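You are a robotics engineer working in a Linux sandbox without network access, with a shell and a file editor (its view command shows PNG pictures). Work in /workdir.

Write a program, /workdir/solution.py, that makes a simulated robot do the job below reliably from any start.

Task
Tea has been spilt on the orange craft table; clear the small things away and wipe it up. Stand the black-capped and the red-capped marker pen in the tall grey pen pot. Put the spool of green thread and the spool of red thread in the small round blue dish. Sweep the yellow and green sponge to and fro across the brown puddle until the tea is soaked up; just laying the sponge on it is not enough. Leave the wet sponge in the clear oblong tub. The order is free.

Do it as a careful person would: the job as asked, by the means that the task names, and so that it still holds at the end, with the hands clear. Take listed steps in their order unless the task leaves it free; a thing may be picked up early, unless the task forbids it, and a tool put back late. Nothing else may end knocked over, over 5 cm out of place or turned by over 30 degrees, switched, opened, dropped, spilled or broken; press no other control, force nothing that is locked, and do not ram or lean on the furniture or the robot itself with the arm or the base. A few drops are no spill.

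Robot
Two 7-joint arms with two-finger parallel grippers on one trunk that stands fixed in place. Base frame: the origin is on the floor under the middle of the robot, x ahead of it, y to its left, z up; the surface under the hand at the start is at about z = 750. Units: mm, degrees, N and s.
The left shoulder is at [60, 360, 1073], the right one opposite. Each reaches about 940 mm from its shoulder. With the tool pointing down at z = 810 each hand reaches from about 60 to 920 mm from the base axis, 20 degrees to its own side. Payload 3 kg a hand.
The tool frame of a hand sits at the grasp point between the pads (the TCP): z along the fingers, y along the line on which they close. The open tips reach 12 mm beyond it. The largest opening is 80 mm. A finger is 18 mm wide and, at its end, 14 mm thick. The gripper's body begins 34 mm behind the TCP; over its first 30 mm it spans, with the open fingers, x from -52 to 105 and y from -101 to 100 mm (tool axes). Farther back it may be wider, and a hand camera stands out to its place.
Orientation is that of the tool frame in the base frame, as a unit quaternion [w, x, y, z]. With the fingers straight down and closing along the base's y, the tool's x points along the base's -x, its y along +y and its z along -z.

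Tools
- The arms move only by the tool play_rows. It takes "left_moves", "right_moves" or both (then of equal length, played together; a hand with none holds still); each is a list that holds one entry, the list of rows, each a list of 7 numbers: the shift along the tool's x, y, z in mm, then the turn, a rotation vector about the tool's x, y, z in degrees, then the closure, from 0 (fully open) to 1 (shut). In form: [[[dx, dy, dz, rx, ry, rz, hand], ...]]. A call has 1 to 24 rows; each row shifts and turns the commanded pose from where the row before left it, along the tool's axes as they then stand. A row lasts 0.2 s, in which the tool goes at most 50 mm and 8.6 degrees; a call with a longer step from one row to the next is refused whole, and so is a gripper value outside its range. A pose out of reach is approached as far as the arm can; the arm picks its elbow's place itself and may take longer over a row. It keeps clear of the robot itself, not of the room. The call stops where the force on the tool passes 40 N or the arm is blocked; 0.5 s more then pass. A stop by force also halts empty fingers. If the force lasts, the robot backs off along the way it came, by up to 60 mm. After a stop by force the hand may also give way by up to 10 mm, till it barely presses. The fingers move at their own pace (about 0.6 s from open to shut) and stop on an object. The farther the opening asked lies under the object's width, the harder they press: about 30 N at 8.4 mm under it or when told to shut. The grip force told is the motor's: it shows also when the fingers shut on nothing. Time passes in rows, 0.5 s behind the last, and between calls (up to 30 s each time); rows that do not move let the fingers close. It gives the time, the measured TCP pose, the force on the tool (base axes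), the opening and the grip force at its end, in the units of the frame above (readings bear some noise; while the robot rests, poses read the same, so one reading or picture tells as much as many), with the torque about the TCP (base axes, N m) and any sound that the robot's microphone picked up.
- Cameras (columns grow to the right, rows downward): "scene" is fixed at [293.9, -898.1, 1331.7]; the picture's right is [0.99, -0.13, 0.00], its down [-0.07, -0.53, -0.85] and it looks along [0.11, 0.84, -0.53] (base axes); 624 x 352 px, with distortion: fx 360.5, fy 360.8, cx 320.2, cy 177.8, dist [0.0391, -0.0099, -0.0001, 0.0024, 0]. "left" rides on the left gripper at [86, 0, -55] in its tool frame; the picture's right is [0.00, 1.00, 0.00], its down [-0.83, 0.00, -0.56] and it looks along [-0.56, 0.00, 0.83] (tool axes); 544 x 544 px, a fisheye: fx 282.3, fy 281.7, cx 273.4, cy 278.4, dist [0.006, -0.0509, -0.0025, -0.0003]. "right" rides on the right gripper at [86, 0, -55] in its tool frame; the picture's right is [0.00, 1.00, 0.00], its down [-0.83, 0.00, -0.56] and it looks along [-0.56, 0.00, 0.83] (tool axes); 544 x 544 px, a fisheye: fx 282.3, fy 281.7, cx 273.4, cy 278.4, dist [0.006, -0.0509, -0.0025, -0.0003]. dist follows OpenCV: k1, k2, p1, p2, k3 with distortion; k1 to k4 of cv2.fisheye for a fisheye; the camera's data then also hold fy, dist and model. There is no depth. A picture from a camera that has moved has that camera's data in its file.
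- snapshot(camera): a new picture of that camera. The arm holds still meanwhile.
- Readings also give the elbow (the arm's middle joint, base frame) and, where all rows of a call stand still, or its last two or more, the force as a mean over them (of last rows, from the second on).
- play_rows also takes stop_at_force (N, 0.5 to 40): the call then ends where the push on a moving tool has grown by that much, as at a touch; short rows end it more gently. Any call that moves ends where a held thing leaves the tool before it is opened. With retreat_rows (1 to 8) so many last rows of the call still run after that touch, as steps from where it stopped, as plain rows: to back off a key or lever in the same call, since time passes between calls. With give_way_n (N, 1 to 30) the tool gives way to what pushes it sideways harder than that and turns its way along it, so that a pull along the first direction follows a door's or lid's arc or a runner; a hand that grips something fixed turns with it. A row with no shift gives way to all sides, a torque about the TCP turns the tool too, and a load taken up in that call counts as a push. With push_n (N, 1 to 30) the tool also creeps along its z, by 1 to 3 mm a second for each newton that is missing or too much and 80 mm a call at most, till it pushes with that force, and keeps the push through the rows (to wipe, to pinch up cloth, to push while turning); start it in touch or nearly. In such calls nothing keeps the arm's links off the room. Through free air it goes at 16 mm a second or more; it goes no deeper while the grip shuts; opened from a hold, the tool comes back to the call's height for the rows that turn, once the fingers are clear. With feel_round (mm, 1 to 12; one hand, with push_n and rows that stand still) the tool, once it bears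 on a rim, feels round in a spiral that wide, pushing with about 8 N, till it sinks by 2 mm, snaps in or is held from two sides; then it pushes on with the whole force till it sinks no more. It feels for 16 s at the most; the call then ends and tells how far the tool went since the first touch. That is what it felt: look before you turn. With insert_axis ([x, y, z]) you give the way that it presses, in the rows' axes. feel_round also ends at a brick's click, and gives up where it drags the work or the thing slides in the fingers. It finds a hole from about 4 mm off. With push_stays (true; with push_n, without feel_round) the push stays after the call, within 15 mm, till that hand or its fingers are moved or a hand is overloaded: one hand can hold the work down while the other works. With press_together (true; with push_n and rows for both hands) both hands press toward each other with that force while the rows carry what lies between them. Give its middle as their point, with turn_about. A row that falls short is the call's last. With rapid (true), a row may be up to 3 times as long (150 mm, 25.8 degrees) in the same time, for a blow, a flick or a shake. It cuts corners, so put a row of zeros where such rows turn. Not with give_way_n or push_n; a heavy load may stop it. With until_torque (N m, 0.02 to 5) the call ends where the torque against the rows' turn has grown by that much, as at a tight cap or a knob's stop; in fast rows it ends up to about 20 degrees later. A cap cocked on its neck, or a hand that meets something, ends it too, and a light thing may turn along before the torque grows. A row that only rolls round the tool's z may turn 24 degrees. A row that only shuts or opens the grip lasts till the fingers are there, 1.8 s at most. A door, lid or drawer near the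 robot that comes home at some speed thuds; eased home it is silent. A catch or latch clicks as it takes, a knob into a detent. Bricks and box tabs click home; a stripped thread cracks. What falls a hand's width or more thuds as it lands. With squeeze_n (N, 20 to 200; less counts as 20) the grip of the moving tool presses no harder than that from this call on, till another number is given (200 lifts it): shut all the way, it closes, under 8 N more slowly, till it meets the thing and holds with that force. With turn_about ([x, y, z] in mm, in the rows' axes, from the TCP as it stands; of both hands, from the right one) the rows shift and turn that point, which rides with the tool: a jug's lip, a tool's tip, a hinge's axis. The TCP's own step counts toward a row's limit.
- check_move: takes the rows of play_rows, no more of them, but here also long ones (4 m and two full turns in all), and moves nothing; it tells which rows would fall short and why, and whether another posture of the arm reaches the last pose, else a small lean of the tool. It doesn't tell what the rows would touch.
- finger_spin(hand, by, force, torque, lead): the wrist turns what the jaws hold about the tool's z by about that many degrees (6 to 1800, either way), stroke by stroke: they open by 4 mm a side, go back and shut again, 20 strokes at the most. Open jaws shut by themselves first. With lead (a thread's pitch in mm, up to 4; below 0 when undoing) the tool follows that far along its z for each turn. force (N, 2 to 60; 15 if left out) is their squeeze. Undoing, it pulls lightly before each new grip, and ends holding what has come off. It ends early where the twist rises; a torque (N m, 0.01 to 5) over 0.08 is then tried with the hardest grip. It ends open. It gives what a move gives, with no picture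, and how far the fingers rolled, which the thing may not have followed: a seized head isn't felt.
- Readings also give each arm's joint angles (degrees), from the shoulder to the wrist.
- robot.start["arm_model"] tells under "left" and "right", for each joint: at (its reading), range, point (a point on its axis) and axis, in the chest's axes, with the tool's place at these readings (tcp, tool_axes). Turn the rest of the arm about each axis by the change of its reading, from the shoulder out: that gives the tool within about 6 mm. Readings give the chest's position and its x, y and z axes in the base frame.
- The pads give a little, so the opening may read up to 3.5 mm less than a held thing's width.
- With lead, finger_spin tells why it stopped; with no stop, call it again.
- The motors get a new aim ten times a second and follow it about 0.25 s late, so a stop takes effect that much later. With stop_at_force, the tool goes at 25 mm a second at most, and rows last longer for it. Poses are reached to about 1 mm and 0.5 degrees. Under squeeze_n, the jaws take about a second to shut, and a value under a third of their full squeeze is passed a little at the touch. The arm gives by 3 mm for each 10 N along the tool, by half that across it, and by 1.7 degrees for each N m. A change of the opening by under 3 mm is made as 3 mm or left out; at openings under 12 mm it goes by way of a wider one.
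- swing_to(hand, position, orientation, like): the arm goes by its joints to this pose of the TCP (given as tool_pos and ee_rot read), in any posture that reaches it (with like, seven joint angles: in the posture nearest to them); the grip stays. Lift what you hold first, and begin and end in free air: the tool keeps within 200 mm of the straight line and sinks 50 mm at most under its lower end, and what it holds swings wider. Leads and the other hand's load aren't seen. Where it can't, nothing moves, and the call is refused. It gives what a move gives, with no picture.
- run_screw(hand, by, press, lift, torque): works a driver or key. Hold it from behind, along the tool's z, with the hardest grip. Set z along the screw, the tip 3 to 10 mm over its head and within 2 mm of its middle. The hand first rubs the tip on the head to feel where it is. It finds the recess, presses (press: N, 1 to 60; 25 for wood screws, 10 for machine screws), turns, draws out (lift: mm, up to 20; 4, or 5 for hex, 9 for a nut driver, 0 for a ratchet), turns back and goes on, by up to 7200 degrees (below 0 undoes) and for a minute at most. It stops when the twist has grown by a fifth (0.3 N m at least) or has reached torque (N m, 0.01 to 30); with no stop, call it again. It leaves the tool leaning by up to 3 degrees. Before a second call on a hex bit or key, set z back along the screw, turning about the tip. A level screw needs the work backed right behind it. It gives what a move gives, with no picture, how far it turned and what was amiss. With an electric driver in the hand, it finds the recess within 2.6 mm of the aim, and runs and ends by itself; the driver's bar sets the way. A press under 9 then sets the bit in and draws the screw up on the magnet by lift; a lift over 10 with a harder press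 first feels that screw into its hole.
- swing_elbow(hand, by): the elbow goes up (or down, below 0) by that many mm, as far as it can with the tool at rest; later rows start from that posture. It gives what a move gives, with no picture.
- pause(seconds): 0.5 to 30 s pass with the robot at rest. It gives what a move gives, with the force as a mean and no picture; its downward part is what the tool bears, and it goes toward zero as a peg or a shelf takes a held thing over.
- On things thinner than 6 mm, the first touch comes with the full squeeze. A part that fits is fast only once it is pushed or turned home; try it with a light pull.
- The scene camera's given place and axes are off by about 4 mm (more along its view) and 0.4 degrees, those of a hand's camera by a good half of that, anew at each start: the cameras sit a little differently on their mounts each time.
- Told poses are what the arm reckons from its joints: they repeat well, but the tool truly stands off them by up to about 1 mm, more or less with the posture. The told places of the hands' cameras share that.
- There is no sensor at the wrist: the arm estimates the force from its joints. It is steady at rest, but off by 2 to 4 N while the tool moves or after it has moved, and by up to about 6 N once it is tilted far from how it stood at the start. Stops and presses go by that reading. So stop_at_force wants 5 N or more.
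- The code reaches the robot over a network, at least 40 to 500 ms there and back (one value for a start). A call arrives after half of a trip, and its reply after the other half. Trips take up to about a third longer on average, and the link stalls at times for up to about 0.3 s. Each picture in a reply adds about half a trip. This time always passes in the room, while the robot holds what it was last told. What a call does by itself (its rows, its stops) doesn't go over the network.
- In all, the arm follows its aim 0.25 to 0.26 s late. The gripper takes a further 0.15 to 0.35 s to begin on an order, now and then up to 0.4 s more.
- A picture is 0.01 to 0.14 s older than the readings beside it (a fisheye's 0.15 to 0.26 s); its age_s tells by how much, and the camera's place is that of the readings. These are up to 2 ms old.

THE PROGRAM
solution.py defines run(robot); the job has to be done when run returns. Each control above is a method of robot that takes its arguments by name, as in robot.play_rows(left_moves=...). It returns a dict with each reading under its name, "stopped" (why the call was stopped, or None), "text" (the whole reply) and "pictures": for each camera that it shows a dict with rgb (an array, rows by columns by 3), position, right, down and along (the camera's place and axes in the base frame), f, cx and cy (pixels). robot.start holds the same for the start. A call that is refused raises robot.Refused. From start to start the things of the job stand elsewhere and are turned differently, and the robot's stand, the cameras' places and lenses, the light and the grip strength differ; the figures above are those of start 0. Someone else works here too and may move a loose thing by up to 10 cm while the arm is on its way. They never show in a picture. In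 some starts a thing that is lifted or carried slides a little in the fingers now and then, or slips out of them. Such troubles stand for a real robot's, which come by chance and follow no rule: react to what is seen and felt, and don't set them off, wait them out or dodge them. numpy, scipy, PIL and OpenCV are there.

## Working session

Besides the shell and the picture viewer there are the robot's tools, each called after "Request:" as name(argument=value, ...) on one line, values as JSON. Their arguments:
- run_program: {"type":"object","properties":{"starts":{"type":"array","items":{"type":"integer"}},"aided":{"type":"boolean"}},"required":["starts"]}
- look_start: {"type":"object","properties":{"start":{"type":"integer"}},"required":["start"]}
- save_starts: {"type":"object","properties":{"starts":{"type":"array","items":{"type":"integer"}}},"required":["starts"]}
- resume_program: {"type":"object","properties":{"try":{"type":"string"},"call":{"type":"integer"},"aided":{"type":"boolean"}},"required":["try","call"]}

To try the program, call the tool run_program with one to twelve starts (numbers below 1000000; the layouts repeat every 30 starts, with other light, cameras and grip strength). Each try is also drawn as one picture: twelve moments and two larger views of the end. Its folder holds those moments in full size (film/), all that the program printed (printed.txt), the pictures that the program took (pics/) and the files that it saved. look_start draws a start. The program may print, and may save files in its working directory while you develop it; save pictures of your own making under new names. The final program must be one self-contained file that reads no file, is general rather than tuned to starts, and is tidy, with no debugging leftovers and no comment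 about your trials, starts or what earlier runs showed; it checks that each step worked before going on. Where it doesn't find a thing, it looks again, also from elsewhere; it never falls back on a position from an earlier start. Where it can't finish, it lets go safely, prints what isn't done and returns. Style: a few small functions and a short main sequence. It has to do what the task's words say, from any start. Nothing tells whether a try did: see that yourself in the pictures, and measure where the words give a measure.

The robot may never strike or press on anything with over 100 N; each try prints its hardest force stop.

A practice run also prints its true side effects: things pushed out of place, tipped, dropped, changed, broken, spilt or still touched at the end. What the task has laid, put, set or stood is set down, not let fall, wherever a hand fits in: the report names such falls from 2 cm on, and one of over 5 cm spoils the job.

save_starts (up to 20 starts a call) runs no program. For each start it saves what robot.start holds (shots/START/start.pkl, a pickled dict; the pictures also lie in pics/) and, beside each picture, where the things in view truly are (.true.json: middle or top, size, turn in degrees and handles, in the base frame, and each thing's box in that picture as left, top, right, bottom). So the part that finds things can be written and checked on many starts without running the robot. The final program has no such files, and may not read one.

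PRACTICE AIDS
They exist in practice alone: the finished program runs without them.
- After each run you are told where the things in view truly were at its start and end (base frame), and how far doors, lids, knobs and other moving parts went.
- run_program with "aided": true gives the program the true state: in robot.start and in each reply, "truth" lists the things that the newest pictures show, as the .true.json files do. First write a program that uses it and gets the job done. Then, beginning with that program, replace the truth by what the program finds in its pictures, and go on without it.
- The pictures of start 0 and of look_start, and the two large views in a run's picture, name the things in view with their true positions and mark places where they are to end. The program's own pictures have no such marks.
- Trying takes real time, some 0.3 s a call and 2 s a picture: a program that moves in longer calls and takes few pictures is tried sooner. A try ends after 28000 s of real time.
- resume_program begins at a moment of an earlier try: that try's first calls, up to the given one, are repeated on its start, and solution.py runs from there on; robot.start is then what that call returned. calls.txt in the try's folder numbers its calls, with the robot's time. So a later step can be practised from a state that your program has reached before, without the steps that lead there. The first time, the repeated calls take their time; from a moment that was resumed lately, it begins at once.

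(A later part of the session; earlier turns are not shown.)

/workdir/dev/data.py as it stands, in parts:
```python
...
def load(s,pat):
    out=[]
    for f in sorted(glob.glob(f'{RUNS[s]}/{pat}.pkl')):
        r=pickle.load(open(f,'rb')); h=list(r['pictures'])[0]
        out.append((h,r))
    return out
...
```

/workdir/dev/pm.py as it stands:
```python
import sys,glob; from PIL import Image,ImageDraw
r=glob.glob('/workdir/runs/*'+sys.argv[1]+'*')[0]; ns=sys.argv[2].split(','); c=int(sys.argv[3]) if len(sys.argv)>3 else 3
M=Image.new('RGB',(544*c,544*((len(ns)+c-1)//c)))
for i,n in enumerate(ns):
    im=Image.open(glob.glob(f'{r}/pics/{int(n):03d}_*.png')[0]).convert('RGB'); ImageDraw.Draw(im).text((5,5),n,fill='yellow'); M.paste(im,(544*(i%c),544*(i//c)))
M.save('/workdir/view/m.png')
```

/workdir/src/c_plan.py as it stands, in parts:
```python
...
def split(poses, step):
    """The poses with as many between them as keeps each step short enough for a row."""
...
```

```bash
cd /workdir && for d in runs/01[3-9]_* runs/020_*; do f=$(find $d -name trace.txt | head -1); [ -z "$f" ] && continue; echo "$(basename $d) slips=$(grep -c 'RECOVER' $f)/$(grep -c '!! pick\|!! put_away.*slipped' $f) $(grep 'fingers 0 ' $f | head -4 | sed 's/.*-> //' | tr '\n' ';')"; done; f=$(find runs/020_start176 -name trace.txt); grep -n -B14 -A3 "slipped" $f | cut -c1-220 | head -80
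```

```text
017_start153 slips=0/0 w26.8 f25.2;w26.6 f25.3;
017_start155 slips=0/0 w26.5 f36.0;w26.5 f36.3;
017_start164 slips=1/0 w26.5 f31.1;w26.9 f30.9;
018_start107 slips=3/2 w14.9 f38.2;w18.6 f37.7;w18.3 f38.5;w18.3 f38.2;
018_start153 slips=1/1 w19.4 f25.3;w19.1 f25.0;w19.4 f24.5;w18.5 f25.3;
018_start155 slips=2/2 w19.0 f35.9;w19.0 f35.5;w19.2 f36.1;w19.2 f35.7;
019_start156 slips=0/0 w15.8 f43.0;w19.3 f43.4;w19.1 f43.5;w26.2 f42.9;
019_start157 slips=5/0 w15.7 f27.3;w16.1 f27.1;w16.1 f26.9;w15.7 f27.0;
019_start158 slips=0/0 w19.3 f40.1;w15.8 f39.7;w19.3 f39.6;w26.6 f39.5;
019_start159 slips=0/0 w19.2 f35.8;w19.2 f35.9;w26.6 f35.3;w26.6 f36.5;
019_start160 slips=0/0 w19.2 f43.1;w19.2 f43.3;w26.4 f42.9;w26.4 f42.8;
019_start161 slips=1/1 w19.3 f43.9;w0.0 f33.7;w16.8 f43.9;w26.6 f44.1;
019_start166 slips=0/0 w19.4 f22.5;w19.4 f23.3;w27.0 f23.8;w26.6 f22.9;
019_start168 slips=1/0 w19.2 f32.5;w19.4 f31.8;w19.4 f32.0;w26.7 f31.8;
019_start169 slips=2/1 w18.7 f24.5;w19.4 f24.0;w19.4 f23.6;w26.8 f23.3;
020_start170 slips=0/0 w19.5 f26.8;w19.4 f26.7;w26.7 f27.2;w26.7 f26.7;
020_start171 slips=0/0 w19.0 f42.6;w19.0 f42.9;w19.2 f43.0;w26.8 f43.0;
020_start172 slips=0/0 w19.2 f30.7;w19.4 f30.9;w26.6 f30.7;w26.4 f30.6;
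020_start173 slips=0/0 w19.4 f20.7;w19.0 f20.7;w17.3 f20.9;w26.9 f21.2;
020_start174 slips=0/0 w19.4 f30.8;w15.9 f31.0;w19.4 f31.0;w26.4 f31.0;
020_start175 slips=0/0 w19.1 f42.4;w15.7 f42.6;w19.3 f43.3;w26.5 f43.1;
020_start176 slips=3/5 w19.1 f36.9;w19.1 f36.6;w19.1 f37.5;w16.8 f37.5;
020_start177 slips=1/0 w19.2 f40.1;w15.9 f40.0;w26.3 f40.0;w26.6 f40.1;
020_start178 slips=4/6 w15.9 f34.3;w19.3 f33.9;w16.8 f33.9;w16.8 f33.9;
020_start187 slips=0/0 w15.8 f40.9;w19.1 f40.7;w19.1 f40.5;w26.5 f40.5;
020_start198 slips=1/1 w19.6 f24.3;w19.5 f25.2;w19.6 f24.4;w26.7 f25.3;
020_start199 slips=0/0 w19.4 f24.6;w19.4 f25.2;w26.6 f25.0;w26.6 f25.1;
24-PUT_AWAY ['black pen']  (call 13, cpu 32)
25-  PICK ['left', 'black pen']  (call 13, cpu 32)
26-    option c22 (526,205,767) lean(24,-32) yaw-143 op46
27-    #16 t63 l move n10 -> (525,206,866) lean(24,-32) yaw-143 err1.3 ok F[ 1  0 -2] w79.9/0.0 q5-7 [-84  37 -45] model b35 r-44 sp324
28-    glance ['left', 'black pen']
29-      #17 look 7 left 
30-      find black pen: (565.5,235.8,759.0) z[-0.79,-0.61,0.00] L0.79 err [ 1.5 -0.2 -0. ]
31-    option c2 (528,207,767) lean(25,-32) yaw-142 op46
32-    #19 t69 l move{'stop_at_force': 10} n2 -> (529,206,766) lean(24,-32) yaw-142 err0.7 ok F[ 2  0 -1] w45.9/0.0 q5-7 [-99  39 -29] model b34 r-26 sp286
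33-    glance ['left', 'black pen']
34-      #20 look 8 left 
35-      find black pen: (566.1,235.6,759.0) z[-0.79,-0.61,0.00] L0.73 err [ 2.1 -0.4 -0. ]
36-    #21 fingers 0 -> w19.1 f36.9
37-    STOPPED stopped in row 3 (left hand): the held thing left the tool; the commanded pose is now the measured one
38:    !! move Setback('the black pen slipped out')
39:    !! pick Setback('the black pen slipped out')
40:  !! put_away Setback('the black pen slipped out')
41-RECOVER []  (call 22, cpu 34)
42-  #23 t75 l move{'step': 20} n1 -> (528,207,866) lean(24,-32) yaw-142 err0.3 ok F[ 0 -2 -3] w0.0/28.9 q5-7 [-84  37 -45] model b34 r-43 sp322
43-  survey []
--
99-    option c21 (576,443,767) lean(-38,12) yaw73 op46
100-    #59 t175 l move n11 -> (576,444,867) lean(-38,12) yaw73 err0.4 ok F[-1  1  0] w79.9/0.1 q5-7 [27 67 37] model b69 r33 sp197
101-    glance ['left', 'red pen']
102-      #60 look 20 left 
103-      find red pen: (564.4,399.1,759.0) z[0.30,0.96,0.00] L0.83 err [-1.6 -1.9  0. ]
104-    option c0 (578,444,767) lean(-38,12) yaw73 op46
105-    #62 t181 l move{'stop_at_force': 10} n2 -> (577,444,767) lean(-38,12) yaw73 err0.9 ok F[0 0 0] w45.9/0.1 q5-7 [27 58 34] model b62 r28 sp183
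106-    glance ['left', 'red pen']
107-      #63 look 21 left 
108-      find red pen: (564.4,400.4,759.0) z[0.29,0.96,0.00] L0.71 err [-1.6 -0.6  0. ]
109-    #64 fingers 0 -> w19.1 f37.5
110-    #65 t185 l move{'step': 20} n1 -> (578,444,797) lean(-38,12) yaw73 err0.4 ok F[ 1 -1 -2] w19.1/37.2 q5-7 [27 61 34] model b64 r29 sp187
111-  option c63 (710,606,867) lean(-43,-12) yaw-75 op32
112-  STOPPED stopped in row 16 (left hand): the held thing left the tool; the commanded pose is now the measured one
113:  !! move Setback('the red pen slipped out')
114:  !! put_away Setback('the red pen slipped out')
115-RECOVER []  (call 67, cpu 65)
116-  survey []
117-    #68 t196 l move n11 -> (560,170,1101) lean(-0,10) yaw-0 err0.7 ok F[ 0  3 -2] w79.5/0.0 q5-7 [ 2 77 20] model b77 r18 sp179
--
161-PUT_AWAY ['red pen']  (call 94, cpu 90)
162-  PICK ['left', 'red pen']  (call 94, cpu 90)
163-    option c11 (691,394,767) lean(-20,35) yaw30 op46
164-    #96 t267 l move n6 -> (691,393,867) lean(-20,34) yaw30 err0.4 ok F[ 0  2 -2] w79.9/0.0 q5-7 [-2 98 28] model b99 r20 sp37
165-    glance ['left', 'red pen']
166-      #97 look 31 left 
167-      find red pen: (648.9,369.2,758.0) z[0.86,0.50,-0.00] L0.85 err [-2.1 -1.8 -2. ]
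168-    option c0 (690,393,767) lean(-20,35) yaw30 op46
169-    #99 t274 l move{'stop_at_force': 10} n2 -> (689,392,767) lean(-20,35) yaw30 err0.7 ok F[-1  3  0] w45.9/0.1 q5-7 [-4 92 26] model b92 r18 sp31
170-    glance ['left', 'red pen']
171-      #100 look 32 left 
172-      find red pen: (649.6,370.1,759.0) z[0.87,0.50,0.00] L0.81 err [-1.4 -0.9 -1. ]
173-    #101 fingers 0 -> w16.8 f37.1
174-    STOPPED stopped in row 3 (left hand): the held thing left the tool; the commanded pose is now the measured one
175:    !! move Setback('the red pen slipped out')
176:    !! pick Setback('the red pen slipped out')
177:  !! put_away Setback('the red pen slipped out')
178-RECOVER []  (call 102, cpu 92)
179-  #103 t279 l move{'step': 20} n1 -> (690,393,867) lean(-20,35) yaw30 err0.5 ok F[-2  1 -1] w0.0/28.1 q5-7 [-2 98 28] model b99 r19 sp37
180-  survey []
```

Request:
run_program(starts=[1003,5417,20011,33338,47712,80086,123457,250019,404040,618034,777781,999983])

```text
start 1003: the program ran to its end; ended at 663 s after 267 calls; force stops 0; side effects: none; picture: runs/029_start1003/film.png
truly, at the start (base frame, mm): marker pen middle [710.0, 205.0, 759.0], turned 1.0 degrees; pen pot middle [643.0, 642.0, 799.0], turned -98.0 degrees; marker pen middle [826.0, 404.0, 759.0], turned -135.0 degrees; thread spool middle [722.0, -312.0, 771.0], turned 100.0 degrees; dish for yarn ends middle [676.0, -468.0, 773.0], turned 93.0 degrees; thread spool middle [801.0, 73.0, 771.0], turned 89.0 degrees; sponge middle [757.0, -231.0, 766.0]; plastic tub middle [630.0, -300.0, 780.0], turned 90.0 degrees
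truly, at the end (base frame, mm): marker pen middle [652.0, 632.0, 819.0], turned -40.0 degrees; pen pot middle [643.0, 642.0, 799.0], turned -98.0 degrees; marker pen middle [664.0, 648.0, 821.0], turned -54.0 degrees; thread spool middle [693.0, -468.0, 779.0], turned 99.0 degrees; dish for yarn ends middle [676.0, -468.0, 773.0], turned 93.0 degrees; thread spool middle [661.0, -461.0, 779.0], turned -109.0 degrees; sponge middle [630.0, -313.0, 770.0]; plastic tub middle [630.0, -302.0, 780.0], turned 90.0 degrees
trying again: the fingers met something at the red spool
trying again: the red spool slipped out
done

start 5417: the program ran to its end; ended at 522 s after 213 calls; force stops 0; side effects: none; picture: runs/029_start5417/film.png
truly, at the start (base frame, mm): marker pen middle [864.0, 406.0, 759.0], turned 6.0 degrees; pen pot middle [774.0, 582.0, 799.0], turned 20.0 degrees; marker pen middle [864.0, 506.0, 759.0], turned -90.0 degrees; thread spool middle [609.0, -175.0, 771.0], turned 11.0 degrees; dish for yarn ends middle [803.0, -501.0, 773.0], turned -129.0 degrees; thread spool middle [699.0, -167.0, 771.0], turned -97.0 degrees; sponge middle [744.0, -89.0, 766.0]; plastic tub middle [653.0, -286.0, 780.0], turned -24.0 degrees
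truly, at the end (base frame, mm): marker pen middle [777.0, 569.0, 819.0], turned -73.0 degrees; pen pot middle [774.0, 582.0, 799.0], turned 20.0 degrees; marker pen middle [748.0, 582.0, 822.0], turned -47.0 degrees; thread spool middle [792.0, -489.0, 779.0], turned 11.0 degrees; dish for yarn ends middle [803.0, -501.0, 773.0], turned -129.0 degrees; thread spool middle [818.0, -509.0, 779.0], turned -148.0 degrees; sponge middle [641.0, -281.0, 770.0]; plastic tub middle [651.0, -285.0, 780.0], turned -24.0 degrees
truly, parts that move: dial turns from 0 (shut) to 355 (open) degrees: 0 at the start, 0 to 0 on the way, 0 at the end
trying again: the red pen slipped out
trying again: the red spool is not between the fingers
done

start 20011: the program ran to its end; ended at 370 s after 160 calls; force stops 0; side effects: none; picture: runs/029_start20011/film.png
truly, at the start (base frame, mm): marker pen middle [637.0, 184.0, 759.0], turned -152.0 degrees; pen pot middle [523.0, 417.0, 799.0], turned -31.0 degrees; marker pen middle [685.0, 356.0, 759.0], turned -17.0 degrees; thread spool middle [733.0, -175.0, 771.0], turned -100.0 degrees; dish for yarn ends middle [737.0, -349.0, 773.0], turned -17.0 degrees; thread spool middle [626.0, -40.0, 771.0], turned 171.0 degrees; sponge middle [622.0, -325.0, 766.0]; plastic tub middle [586.0, -567.0, 780.0], turned -77.0 degrees
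truly, at the end (base frame, mm): marker pen middle [510.0, 412.0, 819.0], turned -145.0 degrees; pen pot middle [523.0, 417.0, 799.0], turned -30.0 degrees; marker pen middle [506.0, 439.0, 821.0], turned -56.0 degrees; thread spool middle [755.0, -349.0, 779.0], turned -99.0 degrees; dish for yarn ends middle [737.0, -349.0, 773.0], turned -17.0 degrees; thread spool middle [720.0, -349.0, 779.0], turned 171.0 degrees; sponge middle [583.0, -557.0, 770.0]; plastic tub middle [586.0, -567.0, 780.0], turned -77.0 degrees
done

start 33338: the program ran to its end; ended at 1171 s after 351 calls; force stops 0; side effects: none; picture: runs/029_start33338/film.png
truly, at the start (base frame, mm): marker pen middle [684.0, 220.0, 759.0], turned 47.0 degrees; pen pot middle [654.0, 691.0, 799.0], turned 159.0 degrees; marker pen middle [784.0, 530.0, 759.0], turned 126.0 degrees; thread spool middle [931.0, -325.0, 771.0], turned 63.0 degrees; dish for yarn ends middle [784.0, -283.0, 773.0], turned 89.0 degrees; thread spool middle [604.0, -63.0, 771.0], turned -130.0 degrees; sponge middle [778.0, -104.0, 766.0]; plastic tub middle [674.0, -553.0, 780.0], turned -46.0 degrees
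truly, at the end (base frame, mm): marker pen middle [665.0, 683.0, 819.0], turned -28.0 degrees; pen pot middle [654.0, 691.0, 799.0], turned 159.0 degrees; marker pen middle [660.0, 714.0, 821.0], turned -40.0 degrees; thread spool middle [1012.0, -376.0, 771.0], turned 58.0 degrees; dish for yarn ends middle [784.0, -283.0, 773.0], turned 89.0 degrees; thread spool middle [766.0, -285.0, 779.0], turned -129.0 degrees; sponge middle [667.0, -545.0, 770.0]; plastic tub middle [674.0, -553.0, 780.0], turned -46.0 degrees
trying again: the green spool is not between the fingers
trying again: neither hand can get at the green spool
trying again: neither hand can get at the green spool
trying again: neither hand can get at the green spool
trying again: neither hand can get at the green spool
trying again: neither hand can get at the green spool
trying again: neither hand can get at the green spool
trying again: neither hand can get at the green spool
trying again: neither hand can get at the green spool
trying again: neither hand can get at the green spool
trying again: neither hand can get at the green spool
trying again: neither hand can get at the green spool
trying again: neither hand can get at the green spool
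trying again: neither hand can get at the green spool
not done: the green spool is not seen in the dish

start 47712: the program ran to its end; ended at 524 s after 210 calls; force stops 0; side effects: none; picture: runs/029_start47712/film.png
truly, at the start (base frame, mm): marker pen middle [761.0, 255.0, 759.0], turned 122.0 degrees; pen pot middle [613.0, 463.0, 799.0], turned 160.0 degrees; marker pen middle [684.0, 123.0, 759.0], turned 91.0 degrees; thread spool middle [838.0, -81.0, 771.0], turned -94.0 degrees; dish for yarn ends middle [718.0, -558.0, 773.0], turned -142.0 degrees; thread spool middle [635.0, -30.0, 771.0], turned -103.0 degrees; sponge middle [788.0, -205.0, 766.0]; plastic tub middle [805.0, -366.0, 780.0], turned -116.0 degrees
truly, at the end (base frame, mm): marker pen middle [600.0, 458.0, 819.0], turned -151.0 degrees; pen pot middle [613.0, 463.0, 799.0], turned 160.0 degrees; marker pen middle [612.0, 441.0, 821.0], turned -163.0 degrees; thread spool middle [726.0, -537.0, 779.0], turned -59.0 degrees; dish for yarn ends middle [718.0, -558.0, 773.0], turned -142.0 degrees; thread spool middle [703.0, -566.0, 779.0], turned -51.0 degrees; sponge middle [810.0, -355.0, 770.0]; plastic tub middle [805.0, -364.0, 780.0], turned -116.0 degrees
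trying again: the fingers met something at the black pen
done

start 80086: the program ran to its end; ended at 385 s after 166 calls; force stops 0; side effects: none; picture: runs/029_start80086/film.png
truly, at the start (base frame, mm): marker pen middle [624.0, 54.0, 759.0], turned -71.0 degrees; pen pot middle [602.0, 622.0, 799.0], turned -96.0 degrees; marker pen middle [811.0, 224.0, 759.0], turned 76.0 degrees; thread spool middle [606.0, -293.0, 771.0], turned 179.0 degrees; dish for yarn ends middle [689.0, -389.0, 773.0], turned 127.0 degrees; thread spool middle [697.0, -183.0, 771.0], turned 173.0 degrees; sponge middle [840.0, -132.0, 766.0]; plastic tub middle [663.0, -578.0, 780.0], turned -85.0 degrees
truly, at the end (base frame, mm): marker pen middle [606.0, 610.0, 819.0], turned -69.0 degrees; pen pot middle [601.0, 622.0, 799.0], turned -96.0 degrees; marker pen middle [577.0, 608.0, 822.0], turned 21.0 degrees; thread spool middle [673.0, -390.0, 779.0], turned 179.0 degrees; dish for yarn ends middle [689.0, -389.0, 773.0], turned 127.0 degrees; thread spool middle [706.0, -389.0, 779.0], turned 170.0 degrees; sponge middle [662.0, -567.0, 770.0]; plastic tub middle [663.0, -578.0, 780.0], turned -85.0 degrees
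done

start 123457: the program ran to its end; ended at 503 s after 198 calls; force stops 0; side effects: none; picture: runs/029_start123457/film.png
truly, at the start (base frame, mm): marker pen middle [373.0, 364.0, 759.0], turned 119.0 degrees; pen pot middle [389.0, 536.0, 799.0], turned -67.0 degrees; marker pen middle [567.0, 194.0, 759.0], turned -44.0 degrees; thread spool middle [602.0, -445.0, 771.0], turned 145.0 degrees; dish for yarn ends middle [456.0, -482.0, 773.0], turned -113.0 degrees; thread spool middle [474.0, -105.0, 771.0], turned -56.0 degrees; sponge middle [301.0, -179.0, 766.0]; plastic tub middle [336.0, -630.0, 780.0], turned 6.0 degrees; yarn skein middle [595.0, -655.0, 798.0], turned 90.0 degrees
truly, at the end (base frame, mm): marker pen middle [380.0, 526.0, 819.0], turned -130.0 degrees; pen pot middle [389.0, 536.0, 799.0], turned -67.0 degrees; marker pen middle [369.0, 554.0, 821.0], turned -42.0 degrees; thread spool middle [439.0, -482.0, 779.0], turned 145.0 degrees; dish for yarn ends middle [456.0, -482.0, 773.0], turned -113.0 degrees; thread spool middle [474.0, -481.0, 779.0], turned -56.0 degrees; sponge middle [326.0, -631.0, 770.0]; plastic tub middle [336.0, -630.0, 780.0], turned 6.0 degrees; yarn skein middle [564.0, 600.0, 790.0], turned 90.0 degrees; red yarn middle [595.0, 411.0, 753.0]; yarn skein middle [595.0, -655.0, 798.0], turned 90.0 degrees; yarn skein middle [689.0, 630.0, 790.0], turned 90.0 degrees
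truly, parts that move: phone holder's jaw slides from 0 (shut) to 20 (open) mm: -0 at the start, -0 to -0 on the way, -0 at the end
trying again: the fingers missed the sponge
done

start 250019: the program ran to its end; ended at 405 s after 180 calls; force stops 0; side effects: none; picture: runs/029_start250019/film.png
truly, at the start (base frame, mm): marker pen middle [655.0, 262.0, 759.0], turned 31.0 degrees; pen pot middle [672.0, 377.0, 799.0], turned 134.0 degrees; marker pen middle [785.0, 452.0, 759.0], turned 109.0 degrees; thread spool middle [578.0, -267.0, 771.0], turned -128.0 degrees; dish for yarn ends middle [762.0, -261.0, 773.0], turned -132.0 degrees; thread spool middle [559.0, -45.0, 771.0], turned -141.0 degrees; sponge middle [649.0, -117.0, 766.0]; plastic tub middle [687.0, -500.0, 780.0], turned -102.0 degrees
truly, at the end (base frame, mm): marker pen middle [709.0, 414.0, 819.0], turned -56.0 degrees; pen pot middle [703.0, 425.0, 799.0], turned 135.0 degrees; marker pen middle [677.0, 418.0, 822.0], turned 14.0 degrees; thread spool middle [745.0, -261.0, 779.0], turned -128.0 degrees; dish for yarn ends middle [762.0, -261.0, 773.0], turned -132.0 degrees; thread spool middle [778.0, -258.0, 779.0], turned -137.0 degrees; sponge middle [685.0, -510.0, 770.0]; plastic tub middle [687.0, -500.0, 780.0], turned -102.0 degrees
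done

start 404040: the program ran to its end; ended at 423 s after 184 calls; force stops 0; side effects: none; picture: runs/029_start404040/film.png
truly, at the start (base frame, mm): marker pen middle [565.0, 419.0, 759.0], turned 120.0 degrees; pen pot middle [450.0, 520.0, 799.0], turned -155.0 degrees; marker pen middle [735.0, 345.0, 759.0], turned -113.0 degrees; thread spool middle [648.0, -322.0, 771.0], turned 12.0 degrees; dish for yarn ends middle [541.0, -235.0, 773.0], turned -80.0 degrees; thread spool middle [531.0, -419.0, 771.0], turned -148.0 degrees; sponge middle [478.0, -102.0, 766.0]; plastic tub middle [411.0, -430.0, 780.0], turned 69.0 degrees
truly, at the end (base frame, mm): marker pen middle [441.0, 509.0, 819.0], turned -127.0 degrees; pen pot middle [450.0, 520.0, 799.0], turned -155.0 degrees; marker pen middle [437.0, 541.0, 821.0], turned -57.0 degrees; thread spool middle [524.0, -235.0, 779.0], turned 13.0 degrees; dish for yarn ends middle [541.0, -235.0, 773.0], turned -80.0 degrees; thread spool middle [554.0, -230.0, 779.0], turned -150.0 degrees; sponge middle [407.0, -442.0, 770.0]; plastic tub middle [411.0, -432.0, 780.0], turned 69.0 degrees; yarn skein middle [695.0, -555.0, 798.0], turned 90.0 degrees; red yarn middle [689.0, 512.0, 753.0]; yarn skein middle [664.0, 700.0, 790.0], turned 90.0 degrees
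truly, parts that move: phone holder's jaw slides from 0 (shut) to 20 (open) mm: -0 at the start, -0 to -0 on the way, -0 at the end
done

start 618034: the program ran to its end; ended at 493 s after 196 calls; force stops 0; side effects: none; picture: runs/029_start618034/film.png
truly, at the start (base frame, mm): marker pen middle [454.0, 315.0, 759.0], turned 61.0 degrees; pen pot middle [421.0, 640.0, 799.0], turned 155.0 degrees; marker pen middle [646.0, 164.0, 759.0], turned 63.0 degrees; thread spool middle [526.0, -250.0, 771.0], turned 167.0 degrees; dish for yarn ends middle [603.0, -336.0, 773.0], turned -109.0 degrees; thread spool middle [586.0, 0.0, 771.0], turned -107.0 degrees; sponge middle [428.0, -211.0, 766.0]; plastic tub middle [479.0, -491.0, 780.0], turned -25.0 degrees; yarn skein middle [745.0, -505.0, 798.0], turned 90.0 degrees
truly, at the end (base frame, mm): marker pen middle [432.0, 633.0, 819.0], turned -24.0 degrees; pen pot middle [421.0, 640.0, 799.0], turned 155.0 degrees; marker pen middle [422.0, 662.0, 821.0], turned -26.0 degrees; thread spool middle [581.0, -339.0, 779.0], turned 167.0 degrees; dish for yarn ends middle [603.0, -336.0, 773.0], turned -109.0 degrees; thread spool middle [612.0, -321.0, 779.0], turned -110.0 degrees; sponge middle [468.0, -485.0, 770.0]; plastic tub middle [478.0, -490.0, 780.0], turned -26.0 degrees; yarn skein middle [745.0, -505.0, 798.0], turned 90.0 degrees; red yarn middle [745.0, 561.0, 753.0]
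trying again: the black pen is not between the fingers
done

start 777781: the program ran to its end; ended at 368 s after 162 calls; force stops 0; side effects: none; picture: runs/029_start777781/film.png
truly, at the start (base frame, mm): marker pen middle [637.0, 184.0, 759.0], turned -152.0 degrees; pen pot middle [523.0, 417.0, 799.0], turned -30.0 degrees; marker pen middle [685.0, 356.0, 759.0], turned -17.0 degrees; thread spool middle [733.0, -175.0, 771.0], turned -100.0 degrees; dish for yarn ends middle [737.0, -349.0, 773.0], turned -17.0 degrees; thread spool middle [626.0, -40.0, 771.0], turned 171.0 degrees; sponge middle [622.0, -325.0, 766.0]; plastic tub middle [586.0, -567.0, 780.0], turned -77.0 degrees
truly, at the end (base frame, mm): marker pen middle [510.0, 412.0, 819.0], turned -150.0 degrees; pen pot middle [522.0, 417.0, 799.0], turned -30.0 degrees; marker pen middle [516.0, 443.0, 821.0], turned -71.0 degrees; thread spool middle [754.0, -347.0, 779.0], turned -101.0 degrees; dish for yarn ends middle [737.0, -349.0, 773.0], turned -17.0 degrees; thread spool middle [719.0, -349.0, 779.0], turned 171.0 degrees; sponge middle [583.0, -555.0, 770.0]; plastic tub middle [585.0, -565.0, 780.0], turned -77.0 degrees
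done

start 999983: the program ran to its end; ended at 450 s after 192 calls; force stops 0; side effects: none; picture: runs/029_start999983/film.png
truly, at the start (base frame, mm): marker pen middle [436.0, 188.0, 759.0], turned -87.0 degrees; pen pot middle [456.0, 464.0, 799.0], turned -78.0 degrees; marker pen middle [784.0, 304.0, 759.0], turned -14.0 degrees; thread spool middle [508.0, -189.0, 771.0], turned 48.0 degrees; dish for yarn ends middle [671.0, -280.0, 773.0], turned 12.0 degrees; thread spool middle [555.0, -349.0, 771.0], turned -136.0 degrees; sponge middle [662.0, -168.0, 766.0]; plastic tub middle [488.0, -546.0, 780.0], turned -164.0 degrees; red yarn middle [795.0, 411.0, 753.0]
truly, at the end (base frame, mm): marker pen middle [456.0, 451.0, 819.0], turned -86.0 degrees; pen pot middle [456.0, 464.0, 799.0], turned -78.0 degrees; marker pen middle [430.0, 468.0, 821.0], turned -33.0 degrees; thread spool middle [650.0, -281.0, 779.0], turned 42.0 degrees; dish for yarn ends middle [671.0, -280.0, 773.0], turned 12.0 degrees; thread spool middle [685.0, -279.0, 779.0], turned -121.0 degrees; sponge middle [476.0, -549.0, 770.0]; plastic tub middle [486.0, -546.0, 780.0], turned -164.0 degrees; yarn skein middle [764.0, 600.0, 790.0], turned 90.0 degrees
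trying again: the red spool is not between the fingers
done
```

```bash
cd /workdir && export OMP_NUM_THREADS=1 OPENBLAS_NUM_THREADS=1 && python - <<'E'
import glob,json,numpy as np,re,os
for s in (33338,1003,47712):
    r=glob.glob(f'runs/029_start{s}')[0]
    fs=sorted(f for f in glob.glob(r+'/pics/*.json') if 'true' not in f and not os.path.basename(f).startswith('000'))
    print(r,' '.join(f"{os.path.basename(f)[:5]}:{tuple(np.round(json.load(open(f))['position']).astype(int).tolist())}".replace(' ','') for f in fs[6:48]))
E
head -30 dev/ev4.py; ls dev
```

```text
runs/029_start33338 020_l:(694,231,964) 024_l:(695,233,864) 030_l:(571,740,1030) 036_l:(573,737,865) 040_l:(572,740,1031) 044_l:(740,589,919) 048_l:(740,591,819) 051_l:(740,590,849) 064_l:(762,464,963) 068_l:(762,465,863) 075_l:(590,786,1029) 081_l:(593,785,845) 084_l:(591,786,1030) 090_r:(980,-331,982) 094_r:(981,-325,883) 100_l:(485,170,1168) 103_l:(626,329,1149) 105_l:(406,481,1169) 107_r:(485,-170,1167) 110_r:(626,-330,1148) 112_r:(405,-480,1170) 115_l:(484,170,1169) 117_l:(625,330,1147) 119_l:(405,480,1169) 121_r:(484,-170,1168) 124_r:(625,-330,1148) 126_r:(405,-480,1169) 129_l:(486,171,1168) 131_l:(624,330,1149) 133_l:(406,482,1168) 135_r:(486,-170,1168) 137_r:(626,-330,1149) 140_r:(405,-479,1168) 143_l:(486,171,1168) 145_l:(624,330,1149) 147_l:(405,479,1168) 149_r:(485,-170,1169) 151_r:(625,-330,1147) 153_r:(405,-480,1169) 156_l:(484,170,1168) 158_l:(626,330,1148) 160_l:(405,480,1168)
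runs/029_start1003 020_l:(677,205,941) 025_l:(676,206,840) 028_l:(676,206,870) 040_l:(626,290,963) 044_l:(626,291,863) 050_l:(572,710,1030) 056_l:(574,710,863) 060_l:(572,711,1030) 064_l:(815,392,961) 067_l:(817,393,863) 074_l:(606,748,1032) 080_l:(606,749,846) 083_l:(604,747,1032) 088_r:(637,-313,949) 092_r:(637,-312,850) 097_r:(609,-469,939) 102_r:(611,-467,866) 106_r:(609,-469,940) 110_r:(848,86,982) 119_l:(485,169,1168) 121_l:(625,330,1148) 124_l:(405,479,1168) 126_r:(485,-170,1168) 128_r:(625,-330,1149) 130_r:(404,-479,1168) 135_r:(862,22,982) 138_r:(864,23,882) 148_l:(486,171,1168) 150_l:(625,331,1149) 152_l:(404,478,1168) 154_r:(486,-170,1168) 156_r:(625,-330,1149) 159_r:(405,-480,1167) 164_r:(658,3,899) 167_r:(656,7,798) 170_r:(657,7,828) 180_r:(813,-185,948) 184_r:(810,-179,850) 189_r:(742,-486,940) 194_r:(741,-484,865) 197_r:(742,-485,940) 200_r:(568,-448,1003)
runs/029_start47712 021_l:(750,266,964) 028_l:(487,170,1170) 030_l:(625,330,1148) 033_l:(406,481,1169) 035_r:(485,-170,1168) 038_r:(625,-330,1148) 040_r:(406,-480,1171) 044_l:(755,336,954) 048_l:(757,337,854) 055_l:(694,511,1029) 062_l:(693,511,840) 065_l:(694,510,1030) 070_l:(680,137,962) 074_l:(682,139,864) 081_l:(726,474,1028) 087_l:(727,474,843) 090_l:(726,473,1029) 097_r:(902,-66,969) 101_r:(902,-63,869) 109_r:(759,-485,961) 113_r:(759,-484,885) 116_r:(760,-484,960) 119_r:(610,-528,1000) 122_r:(551,-8,949) 125_r:(551,-9,850) 132_r:(628,-610,938) 137_r:(629,-608,865) 140_r:(628,-609,939) 144_r:(713,-252,934) 148_r:(715,-252,834) 166_r:(718,-90,862) 175_r:(615,2,1055) 181_l:(677,-215,969) 185_l:(679,-214,867) 195_l:(858,37,898) 205_l:(614,0,1055) 211_r:(592,108,934) 215_r:(591,105,834) 221_r:(840,-294,1000) 226_r:(811,-350,930) 230_r:(839,-294,1000) 233_l:(485,172,1168)
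import sys; sys.path.insert(0,'dev')
from ev2 import *
for s in range(int(sys.argv[1]),int(sys.argv[2])):
    t0=time.time()
    views=[mk(s,h,r) for h,r in load(s,'survey*')]; T=truth(s); out=[]
    for name in MODELS:
        ps=resting_poses(views,name,*WHOLE_TABLE)
        good=[];bad=[]
        for p in ps:
            e=err(name,p,T); nv=nearest_views(views,p); L=likeness(nv,name,p)
            (good if np.hypot(*e[:2])<6 and abs(e[2])<10 and ('spool' not in name or abs(p[2,2])>0.7) and (name!='sponge' or p[2,2]>0) else bad).append((L,is_shown(nv,name,p,0.5,10),e,p))
        g=max(good,key=lambda x:x[0],default=None); b=max([x for x in bad if x[1] and np.hypot(*x[2][:2])>25],key=lambda x:x[0],default=None)
        best=max([x for x in good+bad if x[1]],key=lambda x:x[0],default=None)
        out.append('%s:%s%s%s'%(name[:5],'MISS' if g is None else '%.2f(%.0f,%.0f)'%(g[0],*g[2][:2]),'' if b is None else '/F%.2f@%d,%d'%(b[0],*b[3][:2,3]),'' if g is not None and best is g else ' WRONG'))
    pd=find_puddle(views[::3])
    print(s,' '.join(out),len(pd),'%.0fs'%(time.time()-t0),flush=True)
build.sh
cam0.py
data.py
ev1.py
ev2.py
ev3.py
ev3s.py
ev4.py
ev5.py
exp1.py
exp2.py
exp3.py
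exp4.py
exp5.py
explore.py
g1.py
h1.py
h2.py
h3.py
h4.py
h5.py
h6.py
lib0.py
lk.py
log.sh
mont.py
p1.py
pm.py
s1.py
s2.py
s3.py
s4.py
solution_021.py
solution_025.py
st.py
st2.py
st3.py
t1.py
t10.py
t11.py
t12.py
t13.py
t14.py
t15.py
t16.py
t17.py
t18.py
t19.py
t2.py
t20.py
t21.py
t3.py
t4.py
t5.py
t6.py
t7.py
t8.py
t9.py
table.py
table2.py
tea.py
trace.py
x_slip.py
x_topple.py
x_tub.py
```

```bash
cd /workdir && export OMP_NUM_THREADS=1 OPENBLAS_NUM_THREADS=1 && python dev/pm.py 029_start33338 13,90,94,110 4 && cp view/m.png view/a.png && python dev/pm.py 029_start1003 110,128,138,156 4 && cp view/m.png view/b.png && python dev/pm.py 029_start47712 6,21,30,44 4 2>/dev/null || ls runs/029_start47712/pics | head -20; python - <<'E'
from PIL import Image
ims=[Image.open(f'/workdir/view/{n}.png') for n in 'abm']
M=Image.new('RGB',(544*4,544*3))
for i,im in enumerate(ims): M.paste(im,(0,544*i))
M.save('/workdir/view/m2.png')
E
```

```text
000_left.json
000_left.png
000_right.json
000_right.png
000_scene.json
000_scene.png
003_left.json
003_left.png
006_left.json
006_left.png
008_left.json
008_left.png
011_right.json
011_right.png
013_right.json
013_right.png
016_right.json
016_right.png
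021_left.json
021_left.pngTraceback (most recent call last):
  File "/workdir/dev/pm.py", line 5, in <module>
    im=Image.open(glob.glob(f'{r}/pics/{int(n):03d}_*.png')[0]).convert('RGB'); ImageDraw.Draw(im).text((5,5),n,fill='yellow'); M.paste(im,(544*(i%c),544*(i//c)))
                  ~~~~~~~~~~~~~~~~~~~~~~~~~~~~~~~~~~~~~~~~~^^^
IndexError: list index out of range
```

View /workdir/view/m2.png

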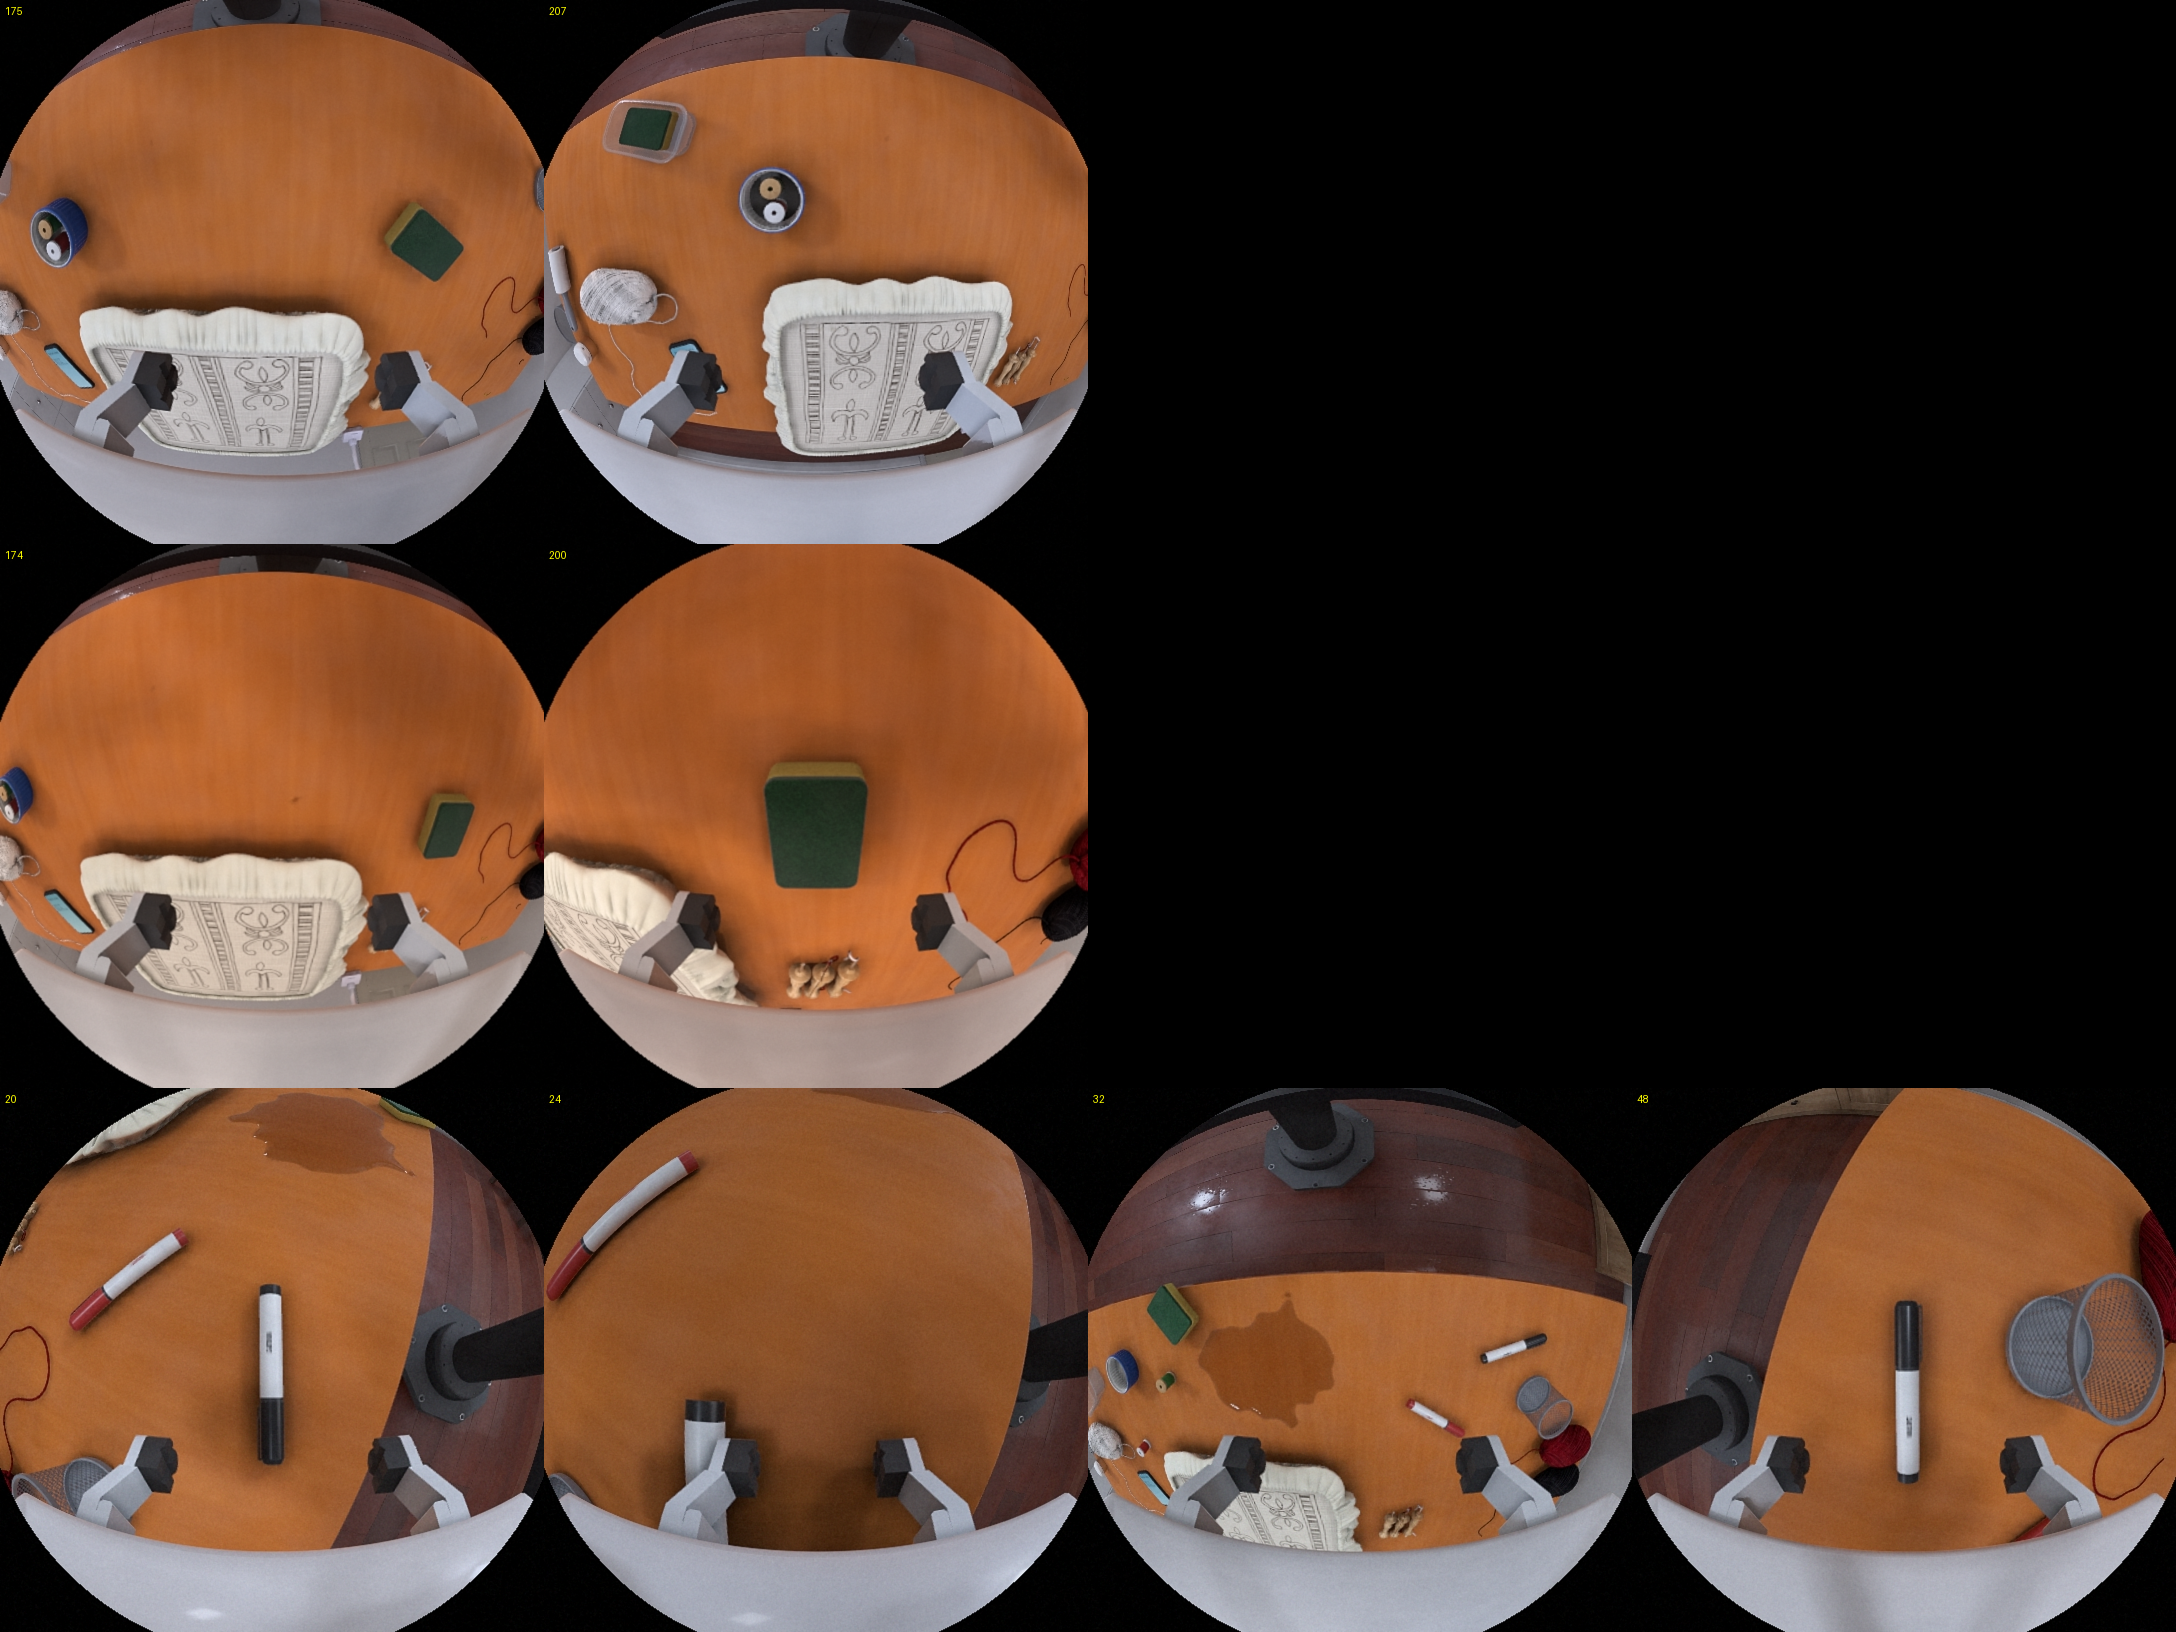

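```bash
cd /workdir && cat > dev/pm2.py <<'E'
import sys,glob,os; from PIL import Image,ImageDraw
rows=[a.split(':') for a in sys.argv[1:]]
c=max(len(n.split(',')) for _,n in rows); M=Image.new('RGB',(480*c,480*len(rows)))
for j,(run,ns) in enumerate(rows):
    r=glob.glob('/workdir/runs/*'+run)[0]; fs=sorted(glob.glob(r+'/pics/*.png'))
    for i,n in enumerate(ns.split(',')):
        f=min(fs,key=lambda f:abs(int(os.path.basename(f)[:3])-int(n)))
        im=Image.open(f).convert('RGB').resize((480,480)); ImageDraw.Draw(im).text((5,5),run+' '+os.path.basename(f),fill='yellow'); M.paste(im,(480*i,480*j))
M.save('/workdir/view/m2.png')
E
python dev/pm2.py 029_start33338:13,90,94,110 029_start1003:110,128,138,156 029_start47712:6,21,30,44
```

```text
(no output)
```

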